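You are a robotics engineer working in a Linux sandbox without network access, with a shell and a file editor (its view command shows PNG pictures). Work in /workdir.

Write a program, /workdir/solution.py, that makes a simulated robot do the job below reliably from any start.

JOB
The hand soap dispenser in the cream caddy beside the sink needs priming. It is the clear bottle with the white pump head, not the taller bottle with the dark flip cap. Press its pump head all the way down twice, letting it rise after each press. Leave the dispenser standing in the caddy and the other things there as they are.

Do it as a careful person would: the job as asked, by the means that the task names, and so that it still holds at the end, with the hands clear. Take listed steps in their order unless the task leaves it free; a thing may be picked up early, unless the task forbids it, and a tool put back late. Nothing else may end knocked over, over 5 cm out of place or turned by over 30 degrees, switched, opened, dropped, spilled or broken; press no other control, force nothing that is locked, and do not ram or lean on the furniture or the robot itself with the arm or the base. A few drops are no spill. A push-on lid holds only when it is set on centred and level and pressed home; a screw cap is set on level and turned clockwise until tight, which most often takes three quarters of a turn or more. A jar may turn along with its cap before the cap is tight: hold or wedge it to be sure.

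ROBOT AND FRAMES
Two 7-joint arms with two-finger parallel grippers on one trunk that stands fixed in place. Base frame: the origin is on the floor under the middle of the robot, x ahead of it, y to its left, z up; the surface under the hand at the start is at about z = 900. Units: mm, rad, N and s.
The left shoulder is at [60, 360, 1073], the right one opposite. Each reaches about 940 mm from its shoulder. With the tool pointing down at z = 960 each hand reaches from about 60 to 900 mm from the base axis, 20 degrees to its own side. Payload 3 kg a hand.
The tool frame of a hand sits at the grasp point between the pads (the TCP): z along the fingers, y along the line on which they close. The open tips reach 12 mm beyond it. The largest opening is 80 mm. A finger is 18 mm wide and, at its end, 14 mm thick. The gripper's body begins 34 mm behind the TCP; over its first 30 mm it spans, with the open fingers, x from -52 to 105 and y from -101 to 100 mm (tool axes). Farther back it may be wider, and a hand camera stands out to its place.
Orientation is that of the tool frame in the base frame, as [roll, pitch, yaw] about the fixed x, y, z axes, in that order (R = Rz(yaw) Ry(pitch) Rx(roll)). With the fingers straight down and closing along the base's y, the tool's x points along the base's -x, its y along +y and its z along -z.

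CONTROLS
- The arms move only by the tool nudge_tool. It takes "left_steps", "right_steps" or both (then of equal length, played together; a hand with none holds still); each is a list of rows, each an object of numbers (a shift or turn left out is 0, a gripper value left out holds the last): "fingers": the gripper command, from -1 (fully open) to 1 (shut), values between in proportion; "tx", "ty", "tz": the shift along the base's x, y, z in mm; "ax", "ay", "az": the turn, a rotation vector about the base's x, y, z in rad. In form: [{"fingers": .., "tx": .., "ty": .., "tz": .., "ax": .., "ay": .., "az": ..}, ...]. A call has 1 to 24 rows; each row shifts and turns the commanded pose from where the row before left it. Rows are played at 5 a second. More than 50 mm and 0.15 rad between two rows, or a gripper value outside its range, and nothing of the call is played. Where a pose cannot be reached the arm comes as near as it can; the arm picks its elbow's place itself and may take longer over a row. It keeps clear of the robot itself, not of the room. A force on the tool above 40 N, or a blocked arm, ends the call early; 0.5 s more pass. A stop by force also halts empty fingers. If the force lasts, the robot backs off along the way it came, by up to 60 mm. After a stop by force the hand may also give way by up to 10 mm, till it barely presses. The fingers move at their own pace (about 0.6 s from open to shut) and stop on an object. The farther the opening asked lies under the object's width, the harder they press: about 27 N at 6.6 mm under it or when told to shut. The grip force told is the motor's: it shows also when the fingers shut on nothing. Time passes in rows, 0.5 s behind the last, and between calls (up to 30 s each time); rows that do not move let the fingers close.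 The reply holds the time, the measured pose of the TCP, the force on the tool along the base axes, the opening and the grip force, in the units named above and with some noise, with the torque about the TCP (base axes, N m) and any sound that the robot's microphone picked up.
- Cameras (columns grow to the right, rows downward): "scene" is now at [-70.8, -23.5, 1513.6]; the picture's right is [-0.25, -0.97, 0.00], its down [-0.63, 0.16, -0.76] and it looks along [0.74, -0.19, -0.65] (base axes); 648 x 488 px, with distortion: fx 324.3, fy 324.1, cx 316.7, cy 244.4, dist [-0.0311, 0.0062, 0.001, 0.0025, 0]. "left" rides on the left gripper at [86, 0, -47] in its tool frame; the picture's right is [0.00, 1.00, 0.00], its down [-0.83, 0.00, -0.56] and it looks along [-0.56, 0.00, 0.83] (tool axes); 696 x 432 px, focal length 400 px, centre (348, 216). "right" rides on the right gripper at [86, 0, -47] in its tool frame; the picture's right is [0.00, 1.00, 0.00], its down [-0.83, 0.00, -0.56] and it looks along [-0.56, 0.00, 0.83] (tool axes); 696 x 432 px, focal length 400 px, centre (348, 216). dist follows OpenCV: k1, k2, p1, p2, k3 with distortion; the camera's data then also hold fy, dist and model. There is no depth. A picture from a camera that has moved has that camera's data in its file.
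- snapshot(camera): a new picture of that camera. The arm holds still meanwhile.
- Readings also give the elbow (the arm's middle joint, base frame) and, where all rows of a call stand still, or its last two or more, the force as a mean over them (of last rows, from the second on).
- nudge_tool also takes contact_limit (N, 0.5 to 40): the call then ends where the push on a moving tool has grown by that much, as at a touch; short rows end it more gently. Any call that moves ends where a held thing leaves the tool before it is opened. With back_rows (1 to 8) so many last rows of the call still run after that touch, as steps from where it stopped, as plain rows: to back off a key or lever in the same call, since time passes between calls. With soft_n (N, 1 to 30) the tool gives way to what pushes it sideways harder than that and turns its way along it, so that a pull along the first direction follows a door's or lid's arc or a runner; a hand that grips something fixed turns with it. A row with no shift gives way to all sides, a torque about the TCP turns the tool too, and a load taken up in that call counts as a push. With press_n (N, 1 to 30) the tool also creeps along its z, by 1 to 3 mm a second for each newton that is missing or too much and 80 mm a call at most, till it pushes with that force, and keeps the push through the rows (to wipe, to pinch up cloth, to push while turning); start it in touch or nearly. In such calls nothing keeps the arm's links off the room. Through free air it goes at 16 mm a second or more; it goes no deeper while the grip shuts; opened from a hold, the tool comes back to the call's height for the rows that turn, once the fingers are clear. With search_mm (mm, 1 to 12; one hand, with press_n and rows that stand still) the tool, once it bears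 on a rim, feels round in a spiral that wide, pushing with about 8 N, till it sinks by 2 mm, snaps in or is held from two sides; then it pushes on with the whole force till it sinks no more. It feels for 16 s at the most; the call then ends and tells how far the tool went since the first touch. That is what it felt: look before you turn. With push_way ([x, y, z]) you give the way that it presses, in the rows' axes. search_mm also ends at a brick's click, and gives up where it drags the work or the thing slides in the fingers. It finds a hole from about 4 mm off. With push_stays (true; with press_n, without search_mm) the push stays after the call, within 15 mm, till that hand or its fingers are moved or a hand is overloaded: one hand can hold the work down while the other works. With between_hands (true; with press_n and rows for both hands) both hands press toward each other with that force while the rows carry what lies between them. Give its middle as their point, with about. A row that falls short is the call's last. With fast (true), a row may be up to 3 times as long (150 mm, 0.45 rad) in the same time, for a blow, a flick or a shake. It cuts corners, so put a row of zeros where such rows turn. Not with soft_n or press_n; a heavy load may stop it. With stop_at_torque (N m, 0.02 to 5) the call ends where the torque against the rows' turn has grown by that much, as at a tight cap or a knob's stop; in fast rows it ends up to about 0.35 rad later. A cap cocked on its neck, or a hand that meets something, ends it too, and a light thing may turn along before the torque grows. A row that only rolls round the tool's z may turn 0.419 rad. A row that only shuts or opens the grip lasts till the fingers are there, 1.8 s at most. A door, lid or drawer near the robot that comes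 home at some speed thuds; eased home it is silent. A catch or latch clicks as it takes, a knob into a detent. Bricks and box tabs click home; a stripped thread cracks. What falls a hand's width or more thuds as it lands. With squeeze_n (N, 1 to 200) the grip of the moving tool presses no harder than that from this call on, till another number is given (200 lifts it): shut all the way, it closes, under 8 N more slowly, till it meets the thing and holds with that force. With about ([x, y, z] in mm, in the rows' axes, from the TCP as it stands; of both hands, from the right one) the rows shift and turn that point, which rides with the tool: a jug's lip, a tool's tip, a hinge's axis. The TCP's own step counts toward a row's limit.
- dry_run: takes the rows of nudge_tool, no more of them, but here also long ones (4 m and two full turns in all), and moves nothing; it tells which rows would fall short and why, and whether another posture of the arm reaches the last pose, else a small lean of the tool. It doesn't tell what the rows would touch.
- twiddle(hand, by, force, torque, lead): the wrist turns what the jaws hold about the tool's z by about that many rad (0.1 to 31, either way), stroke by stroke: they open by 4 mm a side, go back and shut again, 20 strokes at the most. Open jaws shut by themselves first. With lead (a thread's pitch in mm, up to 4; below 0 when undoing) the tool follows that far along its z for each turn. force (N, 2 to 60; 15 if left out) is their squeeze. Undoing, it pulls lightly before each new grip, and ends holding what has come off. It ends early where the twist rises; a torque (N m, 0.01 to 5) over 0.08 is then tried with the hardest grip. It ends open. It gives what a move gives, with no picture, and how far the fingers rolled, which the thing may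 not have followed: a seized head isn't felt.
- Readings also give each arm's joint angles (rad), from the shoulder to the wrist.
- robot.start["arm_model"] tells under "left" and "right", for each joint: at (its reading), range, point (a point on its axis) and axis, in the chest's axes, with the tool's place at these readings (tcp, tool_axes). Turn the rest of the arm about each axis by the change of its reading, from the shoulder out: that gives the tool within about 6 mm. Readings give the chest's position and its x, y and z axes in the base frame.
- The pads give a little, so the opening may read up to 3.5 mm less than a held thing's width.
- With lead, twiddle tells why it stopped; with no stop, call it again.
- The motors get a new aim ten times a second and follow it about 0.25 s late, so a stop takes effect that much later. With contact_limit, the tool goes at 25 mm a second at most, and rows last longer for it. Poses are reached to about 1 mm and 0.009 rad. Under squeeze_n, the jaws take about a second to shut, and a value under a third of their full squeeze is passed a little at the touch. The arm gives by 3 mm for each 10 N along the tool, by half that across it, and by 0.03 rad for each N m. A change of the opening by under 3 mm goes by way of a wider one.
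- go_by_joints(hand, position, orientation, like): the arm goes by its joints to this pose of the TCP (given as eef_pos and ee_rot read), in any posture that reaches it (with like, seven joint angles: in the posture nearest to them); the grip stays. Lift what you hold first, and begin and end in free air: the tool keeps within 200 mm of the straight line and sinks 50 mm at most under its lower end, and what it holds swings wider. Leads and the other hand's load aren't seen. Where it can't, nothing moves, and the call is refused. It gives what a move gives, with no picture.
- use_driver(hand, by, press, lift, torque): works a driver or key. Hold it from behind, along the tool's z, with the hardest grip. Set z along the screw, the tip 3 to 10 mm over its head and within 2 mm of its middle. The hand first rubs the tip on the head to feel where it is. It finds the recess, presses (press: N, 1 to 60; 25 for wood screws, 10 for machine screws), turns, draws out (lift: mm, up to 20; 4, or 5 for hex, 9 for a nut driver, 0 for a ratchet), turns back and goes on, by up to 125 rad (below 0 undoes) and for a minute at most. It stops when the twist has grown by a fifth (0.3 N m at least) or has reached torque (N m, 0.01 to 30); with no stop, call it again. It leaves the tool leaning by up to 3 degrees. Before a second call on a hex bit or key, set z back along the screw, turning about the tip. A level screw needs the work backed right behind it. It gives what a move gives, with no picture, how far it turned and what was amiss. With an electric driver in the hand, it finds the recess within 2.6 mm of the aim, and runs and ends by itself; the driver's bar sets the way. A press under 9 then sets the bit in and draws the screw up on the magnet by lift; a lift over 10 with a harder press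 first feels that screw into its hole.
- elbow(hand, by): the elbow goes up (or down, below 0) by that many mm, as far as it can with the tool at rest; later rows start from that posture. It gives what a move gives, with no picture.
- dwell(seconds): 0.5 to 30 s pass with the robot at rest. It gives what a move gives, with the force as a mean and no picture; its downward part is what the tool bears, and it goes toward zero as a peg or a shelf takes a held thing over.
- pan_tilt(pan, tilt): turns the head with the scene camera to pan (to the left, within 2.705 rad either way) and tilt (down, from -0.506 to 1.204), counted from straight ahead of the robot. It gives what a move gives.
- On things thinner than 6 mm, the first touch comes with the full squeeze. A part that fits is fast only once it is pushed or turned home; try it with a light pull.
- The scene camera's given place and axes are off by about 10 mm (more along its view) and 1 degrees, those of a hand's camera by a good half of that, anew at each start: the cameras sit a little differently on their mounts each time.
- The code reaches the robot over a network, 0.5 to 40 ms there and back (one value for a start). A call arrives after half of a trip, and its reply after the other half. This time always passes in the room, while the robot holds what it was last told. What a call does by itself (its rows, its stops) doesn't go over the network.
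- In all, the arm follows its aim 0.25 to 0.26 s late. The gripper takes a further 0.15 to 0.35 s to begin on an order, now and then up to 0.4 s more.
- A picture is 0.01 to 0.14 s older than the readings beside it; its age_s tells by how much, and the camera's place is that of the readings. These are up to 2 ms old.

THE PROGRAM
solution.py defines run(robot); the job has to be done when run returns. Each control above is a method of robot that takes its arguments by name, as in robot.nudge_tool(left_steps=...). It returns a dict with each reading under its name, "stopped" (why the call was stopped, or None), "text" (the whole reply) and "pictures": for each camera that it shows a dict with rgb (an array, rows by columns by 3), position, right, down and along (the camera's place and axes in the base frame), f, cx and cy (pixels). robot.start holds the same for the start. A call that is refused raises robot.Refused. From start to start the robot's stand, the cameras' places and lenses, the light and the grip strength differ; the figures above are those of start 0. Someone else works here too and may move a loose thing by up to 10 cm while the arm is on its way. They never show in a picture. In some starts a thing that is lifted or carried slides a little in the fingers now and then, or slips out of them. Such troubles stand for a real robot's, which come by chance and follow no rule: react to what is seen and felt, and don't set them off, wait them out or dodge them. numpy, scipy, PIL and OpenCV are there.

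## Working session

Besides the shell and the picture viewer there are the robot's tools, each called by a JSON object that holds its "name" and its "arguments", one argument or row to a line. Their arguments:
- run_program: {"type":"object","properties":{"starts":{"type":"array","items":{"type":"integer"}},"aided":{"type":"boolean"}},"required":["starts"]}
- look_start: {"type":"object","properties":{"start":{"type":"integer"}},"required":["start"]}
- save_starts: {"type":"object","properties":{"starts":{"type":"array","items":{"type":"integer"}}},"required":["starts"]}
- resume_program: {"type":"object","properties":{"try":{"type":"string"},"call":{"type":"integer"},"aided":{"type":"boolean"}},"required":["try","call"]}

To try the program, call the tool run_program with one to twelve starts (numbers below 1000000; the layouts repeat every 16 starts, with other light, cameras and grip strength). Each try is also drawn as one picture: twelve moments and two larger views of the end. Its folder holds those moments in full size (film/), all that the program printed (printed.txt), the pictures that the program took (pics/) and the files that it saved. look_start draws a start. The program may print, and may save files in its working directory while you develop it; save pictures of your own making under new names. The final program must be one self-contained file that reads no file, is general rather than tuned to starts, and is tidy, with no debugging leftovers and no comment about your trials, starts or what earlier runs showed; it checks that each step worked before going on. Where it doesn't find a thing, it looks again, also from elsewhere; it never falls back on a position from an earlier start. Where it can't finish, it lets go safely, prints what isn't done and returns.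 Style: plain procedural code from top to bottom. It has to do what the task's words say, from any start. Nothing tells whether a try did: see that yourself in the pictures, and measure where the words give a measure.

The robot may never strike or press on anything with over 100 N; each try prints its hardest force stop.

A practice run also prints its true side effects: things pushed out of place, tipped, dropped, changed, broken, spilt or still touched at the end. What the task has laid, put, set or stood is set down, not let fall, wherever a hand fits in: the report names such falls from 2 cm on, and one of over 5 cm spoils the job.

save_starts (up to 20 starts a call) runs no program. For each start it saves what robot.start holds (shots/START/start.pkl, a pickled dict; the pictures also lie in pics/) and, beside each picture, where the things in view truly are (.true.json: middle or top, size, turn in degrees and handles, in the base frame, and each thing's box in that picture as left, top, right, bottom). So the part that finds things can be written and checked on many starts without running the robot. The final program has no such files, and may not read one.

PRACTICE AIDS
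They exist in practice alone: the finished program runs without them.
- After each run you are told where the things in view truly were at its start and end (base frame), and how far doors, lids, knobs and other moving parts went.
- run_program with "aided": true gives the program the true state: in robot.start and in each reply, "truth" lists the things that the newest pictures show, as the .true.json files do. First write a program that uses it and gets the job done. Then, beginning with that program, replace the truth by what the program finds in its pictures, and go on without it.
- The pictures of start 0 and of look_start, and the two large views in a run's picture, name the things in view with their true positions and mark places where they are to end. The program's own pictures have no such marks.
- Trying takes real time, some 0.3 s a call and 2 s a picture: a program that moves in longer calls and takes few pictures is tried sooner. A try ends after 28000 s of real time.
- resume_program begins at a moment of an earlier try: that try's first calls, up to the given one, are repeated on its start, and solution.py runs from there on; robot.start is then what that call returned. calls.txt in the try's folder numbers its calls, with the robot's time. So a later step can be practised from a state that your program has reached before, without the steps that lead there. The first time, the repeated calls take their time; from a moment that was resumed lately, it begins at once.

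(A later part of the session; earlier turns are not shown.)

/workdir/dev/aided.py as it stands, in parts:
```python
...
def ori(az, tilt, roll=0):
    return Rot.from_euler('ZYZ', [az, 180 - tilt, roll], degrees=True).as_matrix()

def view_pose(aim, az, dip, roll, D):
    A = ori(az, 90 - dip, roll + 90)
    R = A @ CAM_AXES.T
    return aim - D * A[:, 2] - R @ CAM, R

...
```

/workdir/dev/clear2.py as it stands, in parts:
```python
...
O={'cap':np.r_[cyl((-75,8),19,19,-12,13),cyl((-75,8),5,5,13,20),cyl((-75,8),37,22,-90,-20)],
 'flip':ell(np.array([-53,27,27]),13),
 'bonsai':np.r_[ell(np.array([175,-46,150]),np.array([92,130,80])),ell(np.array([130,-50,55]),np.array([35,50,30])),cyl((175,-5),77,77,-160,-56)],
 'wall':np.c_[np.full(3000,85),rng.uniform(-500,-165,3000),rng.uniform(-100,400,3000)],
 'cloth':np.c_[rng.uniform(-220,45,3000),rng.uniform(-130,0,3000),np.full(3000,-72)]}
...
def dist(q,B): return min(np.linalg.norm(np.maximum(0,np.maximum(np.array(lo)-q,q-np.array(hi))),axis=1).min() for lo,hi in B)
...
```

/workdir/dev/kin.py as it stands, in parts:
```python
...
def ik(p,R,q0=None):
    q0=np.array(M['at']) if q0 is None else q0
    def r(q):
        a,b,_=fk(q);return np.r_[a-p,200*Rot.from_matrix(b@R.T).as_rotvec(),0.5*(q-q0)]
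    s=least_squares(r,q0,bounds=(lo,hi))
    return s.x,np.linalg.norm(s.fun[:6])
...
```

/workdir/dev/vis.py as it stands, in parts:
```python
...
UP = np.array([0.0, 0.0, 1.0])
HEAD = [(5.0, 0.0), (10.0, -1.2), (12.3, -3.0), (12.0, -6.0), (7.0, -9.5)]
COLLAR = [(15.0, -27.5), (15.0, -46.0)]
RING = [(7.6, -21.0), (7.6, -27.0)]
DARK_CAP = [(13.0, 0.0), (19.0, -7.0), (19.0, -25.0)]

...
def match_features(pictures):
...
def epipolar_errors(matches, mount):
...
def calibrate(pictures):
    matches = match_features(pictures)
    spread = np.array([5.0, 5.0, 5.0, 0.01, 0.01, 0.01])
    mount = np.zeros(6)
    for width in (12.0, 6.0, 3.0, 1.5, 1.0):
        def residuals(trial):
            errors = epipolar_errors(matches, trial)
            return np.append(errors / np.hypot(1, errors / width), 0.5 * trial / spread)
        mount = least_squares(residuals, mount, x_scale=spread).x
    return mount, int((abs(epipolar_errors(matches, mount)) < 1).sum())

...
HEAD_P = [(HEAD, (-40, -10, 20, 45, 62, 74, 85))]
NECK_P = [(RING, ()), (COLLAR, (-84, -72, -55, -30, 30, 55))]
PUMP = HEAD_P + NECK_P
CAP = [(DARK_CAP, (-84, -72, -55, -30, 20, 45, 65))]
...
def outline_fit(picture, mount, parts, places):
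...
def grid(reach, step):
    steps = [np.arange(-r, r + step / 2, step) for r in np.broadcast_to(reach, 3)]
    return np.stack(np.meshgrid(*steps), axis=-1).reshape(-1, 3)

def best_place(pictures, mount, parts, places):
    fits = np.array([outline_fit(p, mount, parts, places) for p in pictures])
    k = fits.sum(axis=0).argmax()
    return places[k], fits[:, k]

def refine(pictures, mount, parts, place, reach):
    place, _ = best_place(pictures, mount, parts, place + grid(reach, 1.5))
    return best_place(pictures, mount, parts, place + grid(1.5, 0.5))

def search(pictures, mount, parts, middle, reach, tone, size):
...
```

View /workdir/dev/a.png

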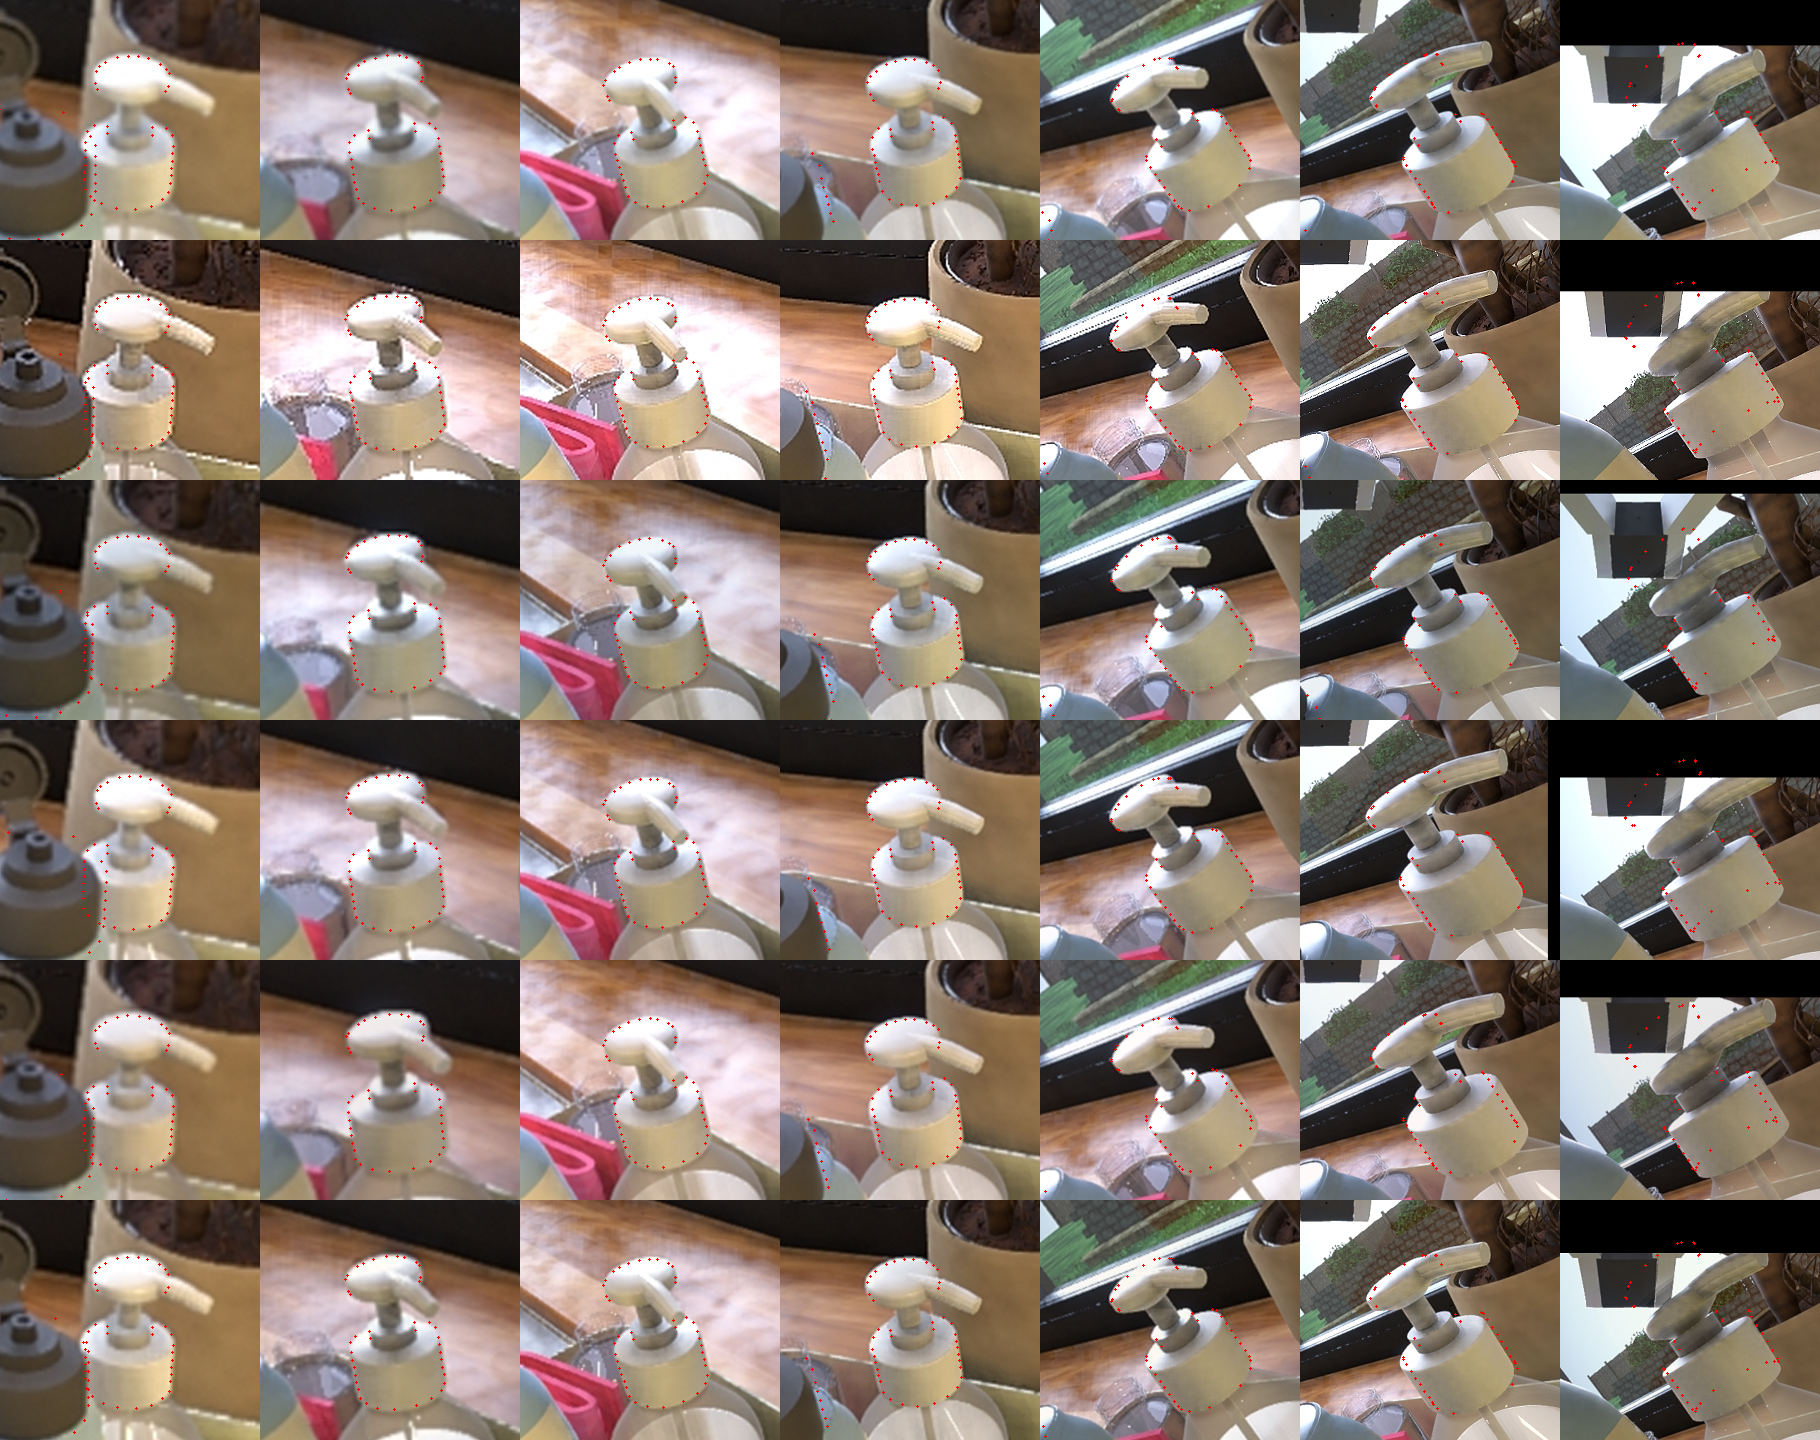

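```bash
cd /workdir; cat > dev/t2.py <<'E'
import sys,glob,pickle,time;sys.path.insert(0,'dev')
import vis
from vis import *
np.set_printoptions(precision=2,suppress=True,linewidth=200)
D=[]
for f in sorted(glob.glob('runs/006*/log.pkl')):
    L=pickle.load(open(f,'rb'));pics=[s['pictures']['right'] for _,_,s in L]
    th=L[0][2]['truth'];th=th['things'] if isinstance(th,dict) else th
    P=np.array([o for o in th if o['name']=='hand soap pump'][0]['handles'][0])
    off=[]
    for _,r,s in L[:7]:
        R=Rotation.from_euler('xyz',r['right_ee_rot']).as_matrix()
        off.append(np.linalg.norm(R.T@(s['pictures']['right']['position']-r['right_eef_pos'])-[86,0,-47]))
    M=match_features(pics[:7])
    m,n=calibrate(pics[:7]);e=epipolar_errors(M,m)
    best=[]
    for k in (0.98,0.99,1,1.01,1.02):
        for p in pics: p['f']=400.2*k
        sp=np.array([5,5,10,.01,.01,.01])
        def res(t):
            e=epipolar_errors(M,t);return np.append(e/np.hypot(1,e),0.5*t/sp)
        s=least_squares(res,m,x_scale=sp);best.append(s.cost)
    for p in pics: p['f']=400.2
    q,fit=refine(pics[:7],m,PUMP,P,6)
    print(f[9:16],'age',[p['age_s'] for p in pics[:7]],'off',np.array(off),'m',m[:3],m[3:]*57.3,n,'sd',e[abs(e)<2].std().round(2),np.array(best)-min(best),q-P)
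    D.append((pics[:7],m,P,q))
pickle.dump(D,open('dev/D.pkl','wb'))
E
python3 dev/t2.py
```

```text
start0/ age [0.039, 0.043, 0.025, 0.054, 0.025, 0.029, 0.042] off [1.39 1.23 1.17 1.48 1.15 1.38 1.01] m [-2.09  1.62 -1.23] [ 0.69 -0.24 -0.37] 519 sd 0.65 [17.23  5.82  0.    6.4  16.87] [-1.  -0.5  1.5]
start1/ age [0.036, 0.03, 0.024, 0.017, 0.044, 0.015, 0.042] off [1.65 1.49 1.52 1.84 1.39 1.78 1.69] m [-0.18 -4.87 -2.36] [ 0.16 -0.15  0.24] 433 sd 0.64 [10.89  2.99  0.    4.27 12.13] [-2.5 -2.5  1. ]
start12 age [0.024, 0.031, 0.014, 0.02, 0.037, 0.041, 0.026] off [2.73 3.02 3.56 3.72 2.79 3.32 3.43] m [  2.35   1.75 -16.24] [-0.26 -0.09  0.08] 456 sd 0.66 [13.    3.91  0.    7.58 17.  ] [-2.5 -0.5  2.5]
start2/ age [0.031, 0.023, 0.047, 0.038, 0.019, 0.044, 0.036] off [1.46 1.48 1.67 1.36 1.22 1.48 1.42] m [ 2.48 -1.57  7.47] [0.2  0.7  0.15] 506 sd 0.67 [20.46  6.85  0.    7.77 19.18] [-0.5 -0.5  2. ]
start4/ age [0.099, 0.094, 0.091, 0.111, 0.117, 0.102, 0.097] off [1.71 1.51 1.61 1.63 1.56 1.39 1.32] m [-0.48 -0.95 -1.1 ] [0.02 0.45 0.09] 477 sd 0.63 [11.68  3.18  0.    7.68 19.46] [-1.5 -1.5  1.5]
start5/ age [0.037, 0.024, 0.022, 0.029, 0.037, 0.025, 0.032] off [1.13 1.3  1.18 1.27 1.27 0.99 1.2 ] m [-2.29  0.01  0.7 ] [-0.04  0.05  0.04] 494 sd 0.64 [16.17  4.4   0.    8.2  17.91] [-2. -1.  1.]
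start8/ age [0.04, 0.044, 0.057, 0.026, 0.04, 0.044, 0.025] off [1.09 1.39 1.43 1.35 1.44 1.38 1.33] m [1.74 2.84 2.92] [-0.9   0.24 -0.04] 489 sd 0.65 [14.5   5.56  0.    3.91 13.19] [-2.  -1.5  1.5]
start9/ age [0.017, 0.037, 0.033, 0.042, 0.038, 0.048, 0.035] off [1.62 1.65 1.4  1.58 1.79 1.51 1.66] m [-2.11 -1.74 16.35] [ 0.08 -0.7  -0.03] 616 sd 0.62 [26.37  7.62  0.   11.97 29.96] [-1.  -0.5  2. ]
```

```bash
cd /workdir; cat > dev/t3.py <<'E'
import sys,pickle;sys.path.insert(0,'dev')
import vis
from vis import *
from scipy.optimize import minimize
np.set_printoptions(precision=2,suppress=True,linewidth=200)
D=pickle.load(open('dev/D.pkl','rb'))
cache={};em=vis.edge_maps
def cached(p,b):
    k=id(p)
    if k not in cache: cache[k]=em(p,b)
    return cache[k]
vis.edge_maps=cached
def pump(v): return [([(5,v[0]),(10,v[1]),(v[2],v[3]),(v[2]-.3,v[4]),(7,v[5])],HEAD_P[0][1]),([(v[6],-21),(v[6],-27)],()),([(v[7],v[8]),(v[7],v[9])],NECK_P[1][1])]
def cap(v): return [([(v[0],0),(v[1],v[2]),(v[1],v[3])],CAP[0][1])]
def tune(make,v,anchor,n):
    off=np.zeros((len(D),3))
    def sc(v): 
        return np.mean([outline_fit(p,m,make(v),(P+anchor+o)[None])[0] for (pics,m,P,q),o in zip(D,off) for p in pics[:n]])
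    for it in range(3):
        for k in range(len(v)):
            c=[v+np.eye(len(v))[k]*d for d in np.arange(-1.5,1.6,.3 if it else .75)]
            v=c[int(np.argmax([sc(x) for x in c]))]
        for i,(pics,m,P,q) in enumerate(D): off[i]=refine(pics[:n],m,make(v),P+anchor,3)[0]-P-anchor
        print(v,sc(v),off.mean(0),off.std(0))
tune(pump,np.array([0,-1.2,12.3,-3,-6,-9.5,7.6,15,-27.5,-46]),np.zeros(3),7)
tune(cap,np.array([13,19,-7,-25.]),np.array([-75,8,15]),5)
E
time python3 dev/t3.py
```

```text
[  1.5    0.3   12.3   -1.5   -4.5  -10.25   8.35  15.75 -27.5  -46.  ] 0.41315831432273675 [-0.56 -0.06  0.25] [0.63 0.68 0.43]
[  0.     0.    12.3   -1.5   -3.3   -9.65   8.05  15.75 -27.8  -45.7 ] 0.4215773149765861 [-0.81 -0.19  0.5 ] [0.56 0.61 0.61]
[ -1.5    0.    12.3   -1.5   -3.3   -9.65   8.05  15.75 -27.8  -46.  ] 0.42155550206215864 [-0.88 -0.25  0.56] [0.48 0.56 0.63]
[ 11.5   17.5   -6.25 -23.5 ] 0.5141384473250308 [-0.44 -0.31  1.31] [0.68 0.79 0.56]
[ 10.    17.2   -7.15 -23.5 ] 0.5543977993445818 [-0.75 -0.69  1.88] [0.5  0.61 0.6 ]
[ 10.    17.2   -7.15 -23.5 ] 0.5543977993445818 [-0.75 -0.69  1.88] [0.5  0.61 0.6 ]
real	0m28.778s
user	0m26.334s
sys	0m2.588s
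```

```bash
cd /workdir; python3 - <<'E'
s=open('dev/vis.py').read()
s=s.replace("HEAD = [(5.0, 0.0), (10.0, -1.2), (12.3, -3.0), (12.0, -6.0), (7.0, -9.5)]","HEAD = [(10.0, 0.0), (12.3, -1.5), (12.0, -4.0), (7.0, -9.6)]")
s=s.replace("[(15.0, -27.5), (15.0, -46.0)]","[(15.8, -27.7), (15.8, -46.0)]").replace("[(7.6, -21.0), (7.6, -27.0)]","[(8.0, -21.0), (8.0, -27.0)]").replace("[(13.0, 0.0), (19.0, -7.0), (19.0, -25.0)]","[(10.0, 0.0), (17.2, -7.0), (17.2, -23.5)]")
s=s.replace("[5.0, 5.0, 5.0, 0.01","[4.0, 4.0, 10.0, 0.01")
open('dev/vis.py','w').write(s)
E
cat > dev/t4.py <<'E'
import sys,pickle;sys.path.insert(0,'dev')
import vis
from vis import *
np.set_printoptions(precision=2,suppress=True,linewidth=200)
D=pickle.load(open('dev/D.pkl','rb'))
g=vis.grid
for pics,m,P,q in D:
    m3,_=calibrate(pics[:3]);mid=P+[-80,8,-10]
    q,fit=search(pics[:3],m3,PUMP,mid,(180,180,60),1,12)
    m5,_=calibrate(pics[:5]);q5,f5=refine(pics[:5],m5,PUMP,q,6)
    c,fc=search(pics[:5],m5,CAP,q5+[0,0,15],(120,120,36),-1,17)
    def excl(mid,T):
        def gg(r,s):
            a=g(r,s);return a[np.linalg.norm(a+mid-T,axis=1)>25] if s==3 else a
        return gg
    vis.grid=excl(mid,P);w,fw=search(pics[:3],m3,PUMP,mid,(180,180,60),1,12)
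    vis.grid=excl(q5+[0,0,15],c);wc,fwc=search(pics[:5],m5,CAP,q5+[0,0,15],(120,120,36),-1,17);vis.grid=g
    one=[max(best_place([p],m5,PUMP,q5+d+grid(3,1.5))[1][0] for d in ([20,0,0],[0,20,0],[-20,0,0],[0,-20,0],[12,-12,0],[-12,12,0])) for p in pics[3:7]]
    ok=[best_place([p],m5,PUMP,q5+grid(3,1.5))[1][0] for p in pics[3:7]]
    print(q-P,fit,'5:',q5-P,f5.min().round(2),'false',(w-P).round(),fw,'| cap',(c-P).round(),fc.mean().round(2),'false',fwc.mean().round(2),'| one',np.array(ok),np.array(one))
E
python3 dev/t4.py
cat > dev/clear3.py <<'E'
import sys;sys.path.insert(0,'dev')
s=open('dev/clear2.py').read();exec(s[:s.index('res=[]')])
import aided as A
def cl(p,R): return {k:round(dist((v-p)@R,B)) for k,v in O.items()}
def path(a,b):
    w=Rot.from_matrix(b[1]@a[1].T).as_rotvec()
    c=[cl(a[0]+t*(b[0]-a[0]),Rot.from_rotvec(t*w).as_matrix()@a[1]) for t in np.linspace(0,1,12)]
    return {k:min(x[k] for x in c) for k in O}
Z=np.zeros(3);R=ori(72,55,45);low=R@A.TIP
W=[A.view_pose(Z+[-80,8,-30],62,32,15,330),A.view_pose(Z,62,26,15,225),A.view_pose(Z,30,30,10,215),(Z-low+[-25,-70,45],R),(Z-low+[0,0,15],R),(Z-low+[0,0,-14],R)]
for a,b in zip(W,W[1:]): print(path(a,b))
print('out',path(W[3],(Z-low+[-120,-130,120],R)),path((Z-low+[-120,-130,120],R),A.view_pose(Z+[-80,8,-30],20,38,0,370)))
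for az,tilt,roll in [(72,55,45),(75,57,45),(72,58,45),(72,62,45),(68,62,45),(64,62,45),(60,62,45),(55,50,-75),(55,45,-90)]:
    R=ori(az,tilt,roll);cs=np.array([[sx*9,sy*14,12] for sx in(-1,1) for sy in(-1,1)])@R.T;low=cs[cs[:,2]<cs[:,2].min()+.1].mean(0)
    print(az,tilt,roll,cl(Z-low+[0,0,-14],R),[(dy,round(ik(np.array([849,-8+dy,1102])-low,R)[1])) for dy in (0,40,70,100)])
E
python3 dev/clear3.py
```

```text
[1.5 0.  3.5] [0.41 0.42 0.36] 5: [-0.5 -0.5  0. ] 0.35 false [-11.  -6.  12.] [0.38 0.42 0.01] | cap [-74.   8.  16.] 0.55 false 0.19 | one [0.39 0.48 0.32 0.41] [0.09 0.06 0.15 0.1 ]
[-1.  0.  3.] [0.39 0.46 0.38] 5: [-1.5 -1.  -1.5] 0.39 false [-34. -22. -34.] [0.18 0.06 0.2 ] | cap [-77.   6.  16.] 0.58 false 0.2 | one [0.4  0.52 0.32 0.42] [0.09 0.06 0.16 0.12]
[-6.5  0.5  0.5] [0.4  0.43 0.36] 5: [-1.  1.  3.] 0.38 false [-17.  -7.   6.] [0.14 0.39 0.15] | cap [-76.   8.  19.] 0.55 false 0.2 | one [0.38 0.5  0.42 0.41] [0.07 0.05 0.15 0.11]
[ 4.  -1.5  1.5] [0.36 0.45 0.34] 5: [-0.5  0.5  0. ] 0.37 false [-8. -8. 11.] [0.14 0.47 0.05] | cap [-75.   8.  16.] 0.56 false 0.21 | one [0.41 0.52 0.39 0.42] [0.08 0.06 0.14 0.08]
[-3.  -0.5 -1. ] [0.39 0.45 0.38] 5: [-0.5  0.5  2. ] 0.35 false [-17. -10.   7.] [0.08 0.41 0.06] | cap [-76.   8.  19.] 0.54 false 0.2 | one [0.42 0.51 0.36 0.41] [0.08 0.05 0.16 0.13]
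[-0.5  0.   0.5] [0.45 0.47 0.39] 5: [-0.5  0.  -1.5] 0.41 false [-32. -20. -38.] [0.17 0.09 0.19] | cap [-76.   8.  15.] 0.55 false 0.21 | one [0.42 0.5  0.3  0.42] [0.07 0.06 0.16 0.1 ]
[-1.  -1.  -1.5] [0.39 0.5  0.36] 5: [-1.   0.  -0.5] 0.35 false [-14.  -8.  10.] [0.05 0.47 0.06] | cap [-76.   7.  16.] 0.58 false 0.22 | one [0.37 0.51 0.42 0.4 ] [0.09 0.08 0.16 0.12]
[ 0.5 -1.  -1.5] [0.33 0.46 0.34] 5: [0. 0. 1.] 0.34 false [-16. -11.   9.] [0.1  0.45 0.08] | cap [-76.   8.  18.] 0.53 false 0.18 | one [0.42 0.53 0.32 0.38] [0.09 0.07 0.15 0.1 ]
{'cap': 110, 'flip': 113, 'bonsai': 67, 'wall': 35, 'cloth': 153}
{'cap': 81, 'flip': 79, 'bonsai': 67, 'wall': 35, 'cloth': 153}
{'cap': 69, 'flip': 73, 'bonsai': 85, 'wall': 54, 'cloth': 90}
{'cap': 31, 'flip': 25, 'bonsai': 56, 'wall': 47, 'cloth': 56}
{'cap': 23, 'flip': 17, 'bonsai': 56, 'wall': 49, 'cloth': 27}
out {'cap': 70, 'flip': 74, 'bonsai': 85, 'wall': 54, 'cloth': 90} {'cap': 165, 'flip': 180, 'bonsai': 188, 'wall': 145, 'cloth': 177}
72 55 45 {'cap': 23, 'flip': 17, 'bonsai': 60, 'wall': 51, 'cloth': 27} [(0, 0), (40, 0), (70, 0), (100, 6)]
75 57 45 {'cap': 26, 'flip': 21, 'bonsai': 59, 'wall': 45, 'cloth': 25} [(0, 0), (40, 0), (70, 0), (100, 7)]
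72 58 45 {'cap': 24, 'flip': 19, 'bonsai': 61, 'wall': 49, 'cloth': 23} [(0, 0), (40, 0), (70, 0), (100, 2)]
72 62 45 {'cap': 24, 'flip': 22, 'bonsai': 62, 'wall': 48, 'cloth': 18} [(0, 0), (40, 0), (70, 0), (100, 0)]
68 62 45 {'cap': 20, 'flip': 19, 'bonsai': 65, 'wall': 56, 'cloth': 18} [(0, 0), (40, 0), (70, 0), (100, 0)]
64 62 45 {'cap': 15, 'flip': 15, 'bonsai': 69, 'wall': 64, 'cloth': 18} [(0, 0), (40, 0), (70, 0), (100, 0)]
60 62 45 {'cap': 10, 'flip': 12, 'bonsai': 72, 'wall': 71, 'cloth': 18} [(0, 0), (40, 0), (70, 0), (100, 0)]
55 50 -75 {'cap': 13, 'flip': 12, 'bonsai': 45, 'wall': 65, 'cloth': 20} [(0, 0), (40, 0), (70, 0), (100, 0)]
55 45 -90 {'cap': 12, 'flip': 11, 'bonsai': 21, 'wall': 62, 'cloth': 28} [(0, 0), (40, 0), (70, 0), (100, 5)]
```

```bash
cd /workdir; ls; ls dev runs; cat dev/aided.py; cat dev/vis.py; cat dev/coarse.py
```

```text
dev
pics
runs
shots
solution.py
start0
dev:
D.pkl
a.png
aided.py
b.png
ba.py
clear.py
clear2.py
clear3.py
coarse.py
head.py
kin.py
m_left.png
m_right.png
m_scene.png
mont.py
pts.npy
t1.py
t2.py
t3.py
t4.py
vis.py
x0.npy

runs:
002_start0
003_start0
004_start0
005_start2
006_start0
006_start1
006_start12
006_start2
006_start4
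006_start5
006_start8
006_start9
import numpy as np, pickle
from scipy.spatial.transform import Rotation as Rot

CAM = np.array([86.0, 0, -47])
CAM_AXES = np.array([[0, 1, 0], [-0.827, 0, -0.562], [-0.562, 0, 0.827]]).T
CAM_AXES = Rot.from_matrix(CAM_AXES).as_matrix()
TIP = np.array([9, -14, 12.])

def ori(az, tilt, roll=0):
    return Rot.from_euler('ZYZ', [az, 180 - tilt, roll], degrees=True).as_matrix()

def view_pose(aim, az, dip, roll, D):
    A = ori(az, 90 - dip, roll + 90)
    R = A @ CAM_AXES.T
    return aim - D * A[:, 2] - R @ CAM, R

def pose(r, h='right'):
    return np.array(r[h + '_eef_pos']), Rot.from_euler('xyz', r[h + '_ee_rot']).as_matrix()

def move(robot, r, p, R, h='right', step=40, **kw):
    p0, R0 = pose(r, h)
    w = Rot.from_matrix(R @ R0.T).as_rotvec(); d = p - p0
    n = int(max(1, np.ceil(np.linalg.norm(d) / step), np.ceil(np.linalg.norm(w) / 0.12)))
    row = dict(zip(['tx', 'ty', 'tz', 'ax', 'ay', 'az'], map(float, np.r_[d, w] / n)))
    if h == 'right': row['fingers'] = 1
    r = robot.nudge_tool(**{h + '_steps': [row] * n + [{}] * 3}, **kw)
    q, Q = pose(r, h)
    if np.linalg.norm(q - p) > 2 or r['stopped']:
        print(h, 'err', (q - p).round(1), np.linalg.norm(Rot.from_matrix(Q @ R.T).as_rotvec()).round(3), r['stopped'], r[h + '_joint angles'], r['t'])
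    return r

def things(r):
    t = r['truth']
    return t['things'] if isinstance(t, dict) else t
def pump(r):
    return [o for o in things(r) if o['name'] == 'hand soap pump'][0]

def run(robot):
    r = robot.start
    P = np.array(pump(r)['handles'][0])
    log = []
    def snap(tag):
        s = robot.snapshot(camera='right'); log.append((tag, r, s))
        Q = np.array(pump(s)['handles'][0])
        if np.linalg.norm((Q - P)[:2]) > 1.5: print('MOVED', tag, Q - P)
        return Q
    p, R = pose(r, 'left')
    if p[1] < 280: r = move(robot, r, np.array([p[0], 290, p[2]]), R, 'left')
    aim = P + [-80, 8, -30] + np.random.default_rng().normal(0, 12, 3) * [1, 1, 0]
    for v in [(20, 38, 0, 370), (42, 38, -10, 350), (62, 32, 15, 330)]:
        r = move(robot, r, *view_pose(aim, *v)); P = snap('survey')
    for v in [(62, 26, 15, 225), (30, 30, 10, 215)]:
        r = move(robot, r, *view_pose(P, *v)); P = snap('close')
    R = ori(72, 55, 45)
    low = R @ TIP
    r = move(robot, r, P - low + [-25, -70, 45], R); P = snap('stand')
    r = move(robot, r, P - low + [0, 0, 15], R, step=15); P = snap('hover')
    r = move(robot, r, P - low + [0, 0, 15], R, step=15)
    for k in range(2):
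        z = pose(r)[0][2]; f = 0; tr = []
        r = robot.nudge_tool(right_steps=[{'tz': -5.5}] * 4 + [{}] * 2)
        for i in range(9):
            z1, f1 = pose(r)[0][2], r['right_force'][2]
            tr.append((round(float(z1 + low[2] - P[2]), 1), f1, pump(r)['now']))
            if (z - z1 < 1.4 and f1 - f > 2.5) or f1 > 30: break
            z, f = z1, f1
            r = robot.nudge_tool(right_steps=[{'tz': -4}] + [{}] * 2)
        print(tr, r['right_force'])
        snap('down')
        r = robot.nudge_tool(right_steps=[{'tz': (22 + 4 * i) / 6}] * 6 + [{}] * 3)
        snap('up')
    r = move(robot, r, P - low + [-25, -70, 45], R, step=20)
    r = move(robot, r, P - low + [-120, -130, 120], R)
    pickle.dump(log, open('log.pkl', 'wb'))
import itertools
import cv2
import numpy as np
from scipy.ndimage import map_coordinates
from scipy.optimize import least_squares
from scipy.spatial.transform import Rotation

UP = np.array([0.0, 0.0, 1.0])
HEAD = [(10.0, 0.0), (12.3, -1.5), (12.0, -4.0), (7.0, -9.6)]
COLLAR = [(15.8, -27.7), (15.8, -46.0)]
RING = [(8.0, -21.0), (8.0, -27.0)]
DARK_CAP = [(10.0, 0.0), (17.2, -7.0), (17.2, -23.5)]

def camera_pose(picture, mount):
    axes = np.column_stack([picture["right"], picture["down"], picture["along"]])
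    return picture["position"] + axes @ mount[:3], axes @ Rotation.from_rotvec(mount[3:]).as_matrix()

def project(picture, mount, points):
    place, axes = camera_pose(picture, mount)
    local = (points - place) @ axes
    return local[..., :2] / np.maximum(local[..., 2:], 1.0) * picture["f"] + [picture["cx"], picture["cy"]]

def sample(image, pixels):
    return map_coordinates(image, [pixels[..., 1], pixels[..., 0]], order=1)

def match_features(pictures):
    sift = cv2.SIFT_create(2000, contrastThreshold=0.015)
    features = [sift.detectAndCompute(cv2.cvtColor(p["rgb"], cv2.COLOR_RGB2GRAY), None) for p in pictures]
    matches = []
    for i, j in itertools.combinations(range(len(pictures)), 2):
        pairs = cv2.BFMatcher().knnMatch(features[i][1], features[j][1], k=2)
        pixels = np.array([features[i][0][a.queryIdx].pt + features[j][0][a.trainIdx].pt
                           for a, b in pairs if a.distance < 0.75 * b.distance]).reshape(-1, 4)
        pixels = pixels[np.linalg.norm(pixels[:, :2] - pixels[:, 2:], axis=1) > 3]
        matches.append((pictures[i], pixels[:, :2], pictures[j], pixels[:, 2:]))
    return matches

def rays(picture, axes, pixels):
    return np.column_stack([(pixels - [picture["cx"], picture["cy"]]) / picture["f"], np.ones(len(pixels))]) @ axes.T

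def epipolar_errors(matches, mount):
    errors = []
    for first, pixels1, second, pixels2 in matches:
        place1, axes1 = camera_pose(first, mount)
        place2, axes2 = camera_pose(second, mount)
        rays1, rays2 = rays(first, axes1, pixels1), rays(second, axes2, pixels2)
        plane1, plane2 = np.cross(place2 - place1, rays1), np.cross(place2 - place1, rays2)
        slope = np.linalg.norm(np.hstack([plane1 @ axes2[:, :2], plane2 @ axes1[:, :2]]), axis=1)
        errors.append(first["f"] * (plane1 * rays2).sum(axis=1) / slope)
    return np.concatenate(errors)

def calibrate(pictures):
    matches = match_features(pictures)
    spread = np.array([4.0, 4.0, 10.0, 0.01, 0.01, 0.01])
    mount = np.zeros(6)
    for width in (12.0, 6.0, 3.0, 1.5, 1.0):
        def residuals(trial):
            errors = epipolar_errors(matches, trial)
            return np.append(errors / np.hypot(1, errors / width), 0.5 * trial / spread)
        mount = least_squares(residuals, mount, x_scale=spread).x
    return mount, int((abs(epipolar_errors(matches, mount)) < 1).sum())

def outline(parts, sight):
    side = np.cross(sight, UP)
    side /= np.linalg.norm(side)
    rise = np.cross(side, sight)
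    points, normals = [], []
    for rims, angles in parts:
        radii, heights = np.array(rims).T
        for angle in np.radians(angles):
            for hand in (side, -side):
                normal = np.cos(angle) * hand + np.sin(angle) * rise
                level = normal * [1, 1, 0]
                k = np.argmax(radii * np.linalg.norm(level) + heights * normal[2])
                points.append(radii[k] * level / np.linalg.norm(level) + heights[k] * UP)
                normals.append(normal)
        widest = heights[radii == radii.max()]
        for height in np.arange(widest.min() + 1.5, widest.max(), 3.0):
            for hand in (side, -side):
                points.append(radii.max() * hand + height * UP)
                normals.append(hand)
    return np.array(points), np.array(normals)

HEAD_P = [(HEAD, (-40, -10, 20, 45, 62, 74, 85))]
NECK_P = [(RING, ()), (COLLAR, (-84, -72, -55, -30, 30, 55))]
PUMP = HEAD_P + NECK_P
CAP = [(DARK_CAP, (-84, -72, -55, -30, 20, 45, 65))]

def edge_maps(picture, blur):
    image = cv2.GaussianBlur(picture["rgb"].astype(np.float32), (0, 0), blur)
    dy, dx = np.gradient(image * blur, axis=(0, 1))
    return [cv2.GaussianBlur((a * b).mean(axis=2), (0, 0), 0.7 * blur) for a, b in ((dx, dx), (dx, dy), (dy, dy))]

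def outline_fit(picture, mount, parts, places):
    middle = places.mean(axis=0)
    sight = middle - camera_pose(picture, mount)[0]
    distance = np.linalg.norm(sight)
    points, normals = outline(parts, sight / distance)
    across = project(picture, mount, middle + points + normals) - project(picture, mount, middle + points)
    nx, ny = (across / np.linalg.norm(across, axis=1, keepdims=True)).T
    pixels = project(picture, mount, places[:, None] + points)
    xx, xy, yy = (sample(m, pixels) for m in edge_maps(picture, max(1.0, 0.6 * picture["f"] / distance)))
    normal = np.sqrt(np.maximum(xx * nx * nx + 2 * xy * nx * ny + yy * ny * ny, 0))
    tangent = np.sqrt(np.maximum(xx * ny * ny - 2 * xy * nx * ny + yy * nx * nx, 0))
    return ((normal - tangent) / (normal + tangent + 4.0)).mean(axis=1)

def grid(reach, step):
    steps = [np.arange(-r, r + step / 2, step) for r in np.broadcast_to(reach, 3)]
    return np.stack(np.meshgrid(*steps), axis=-1).reshape(-1, 3)

def best_place(pictures, mount, parts, places):
    fits = np.array([outline_fit(p, mount, parts, places) for p in pictures])
    k = fits.sum(axis=0).argmax()
    return places[k], fits[:, k]

def refine(pictures, mount, parts, place, reach):
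    place, _ = best_place(pictures, mount, parts, place + grid(reach, 1.5))
    return best_place(pictures, mount, parts, place + grid(1.5, 0.5))

def search(pictures, mount, parts, middle, reach, tone, size):
    places = middle + grid(reach, 3.0)
    votes = np.full(len(places), np.inf)
    for picture in pictures:
        whiteness = picture["rgb"].min(axis=2).astype(np.float32)
        radius = size * picture["f"] / np.linalg.norm(middle - picture["position"])
        blobs = cv2.GaussianBlur(whiteness, (0, 0), 0.35 * radius) - cv2.GaussianBlur(whiteness, (0, 0), 1.5 * radius)
        votes = np.minimum(votes, sample(tone * blobs, project(picture, mount, places - 0.3 * size * UP)))
    place, _ = best_place(pictures, mount, parts, places[np.argsort(-votes)[:8000]])
    return refine(pictures, mount, parts, place, 4.5)
import numpy as np,cv2,pickle,json,sys
sys.path.insert(0,'dev')
from kin import *
def find(p):
    hsv=cv2.cvtColor(cv2.GaussianBlur(p['rgb'],(0,0),1),cv2.COLOR_RGB2HSV)
    yellow=cv2.inRange(hsv,(20,160,120),(35,255,255));pink=cv2.inRange(hsv,(160,110,70),(179,255,255))
    out=[]
    for m in (yellow,pink):
        n,lab,st,cen=cv2.connectedComponentsWithStats(m);l=[]
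        for i in np.argsort(-st[1:,4])[:3]+1:
            K=np.array([[p['f'],0,p['cx']],[0,p['fy'],p['cy']],[0,0,1]])
            xy=cv2.undistortPoints(cen[i].reshape(1,1,2),K,np.array(p['dist'])).ravel()
            d=xy[0]*p['right']+xy[1]*p['down']+p['along'];t=(1000-p['position'][2])/d[2]
            l.append((int(st[i,4]*(t/p['f'])**2),(p['position']+t*d).round()[:2],np.median(hsv[lab==i],0)))
        out.append(l)
    return out
for s in range(16):
    d=pickle.load(open(f'shots/{s}/start.pkl','rb'))
    P=[o for o in json.load(open(f'shots/{s}/pics/000_scene.true.json'))['things'] if o['name']=='hand soap pump'][0]['handles'][0]
    y,k=find(d['pictures']['scene'])
    print(s,'Y',[(a,(b-P[:2]).astype(int).tolist(),c.astype(int).tolist()) for a,b,c in y[:2]],'P',[(a,(b-P[:2]).astype(int).tolist(),c.astype(int).tolist()) for a,b,c in k[:2]])
CAM=np.array([86.,0,-47]);AL=np.array([-.562,0,.827])
for x in (749,849):
  for (az,tilt,roll,D,off) in [(20,20,0,380,(-60,0,-30)),(42,20,0,360,(-60,0,-30)),(60,25,30,340,(-60,0,-30)),(30,20,-20,240,(0,0,0)),(50,30,15,230,(0,0,0)),(72,40,45,220,(0,0,0)),(72,55,45,170,(0,0,0))]:
    R=ori(az,tilt,roll);P=np.array([x,-8,1087.]);p=P+off-R@(D*AL+CAM);q,e=ik(p,R);a=R@AL
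    print(x,az,tilt,roll,D,(p-P).round(),'cam az/dep',np.degrees(np.arctan2(a[1],a[0])).round(),np.degrees(np.arcsin(-a[2])).round(),round(e,1),q.round(2),(p-290*R[:,2]).round())
```

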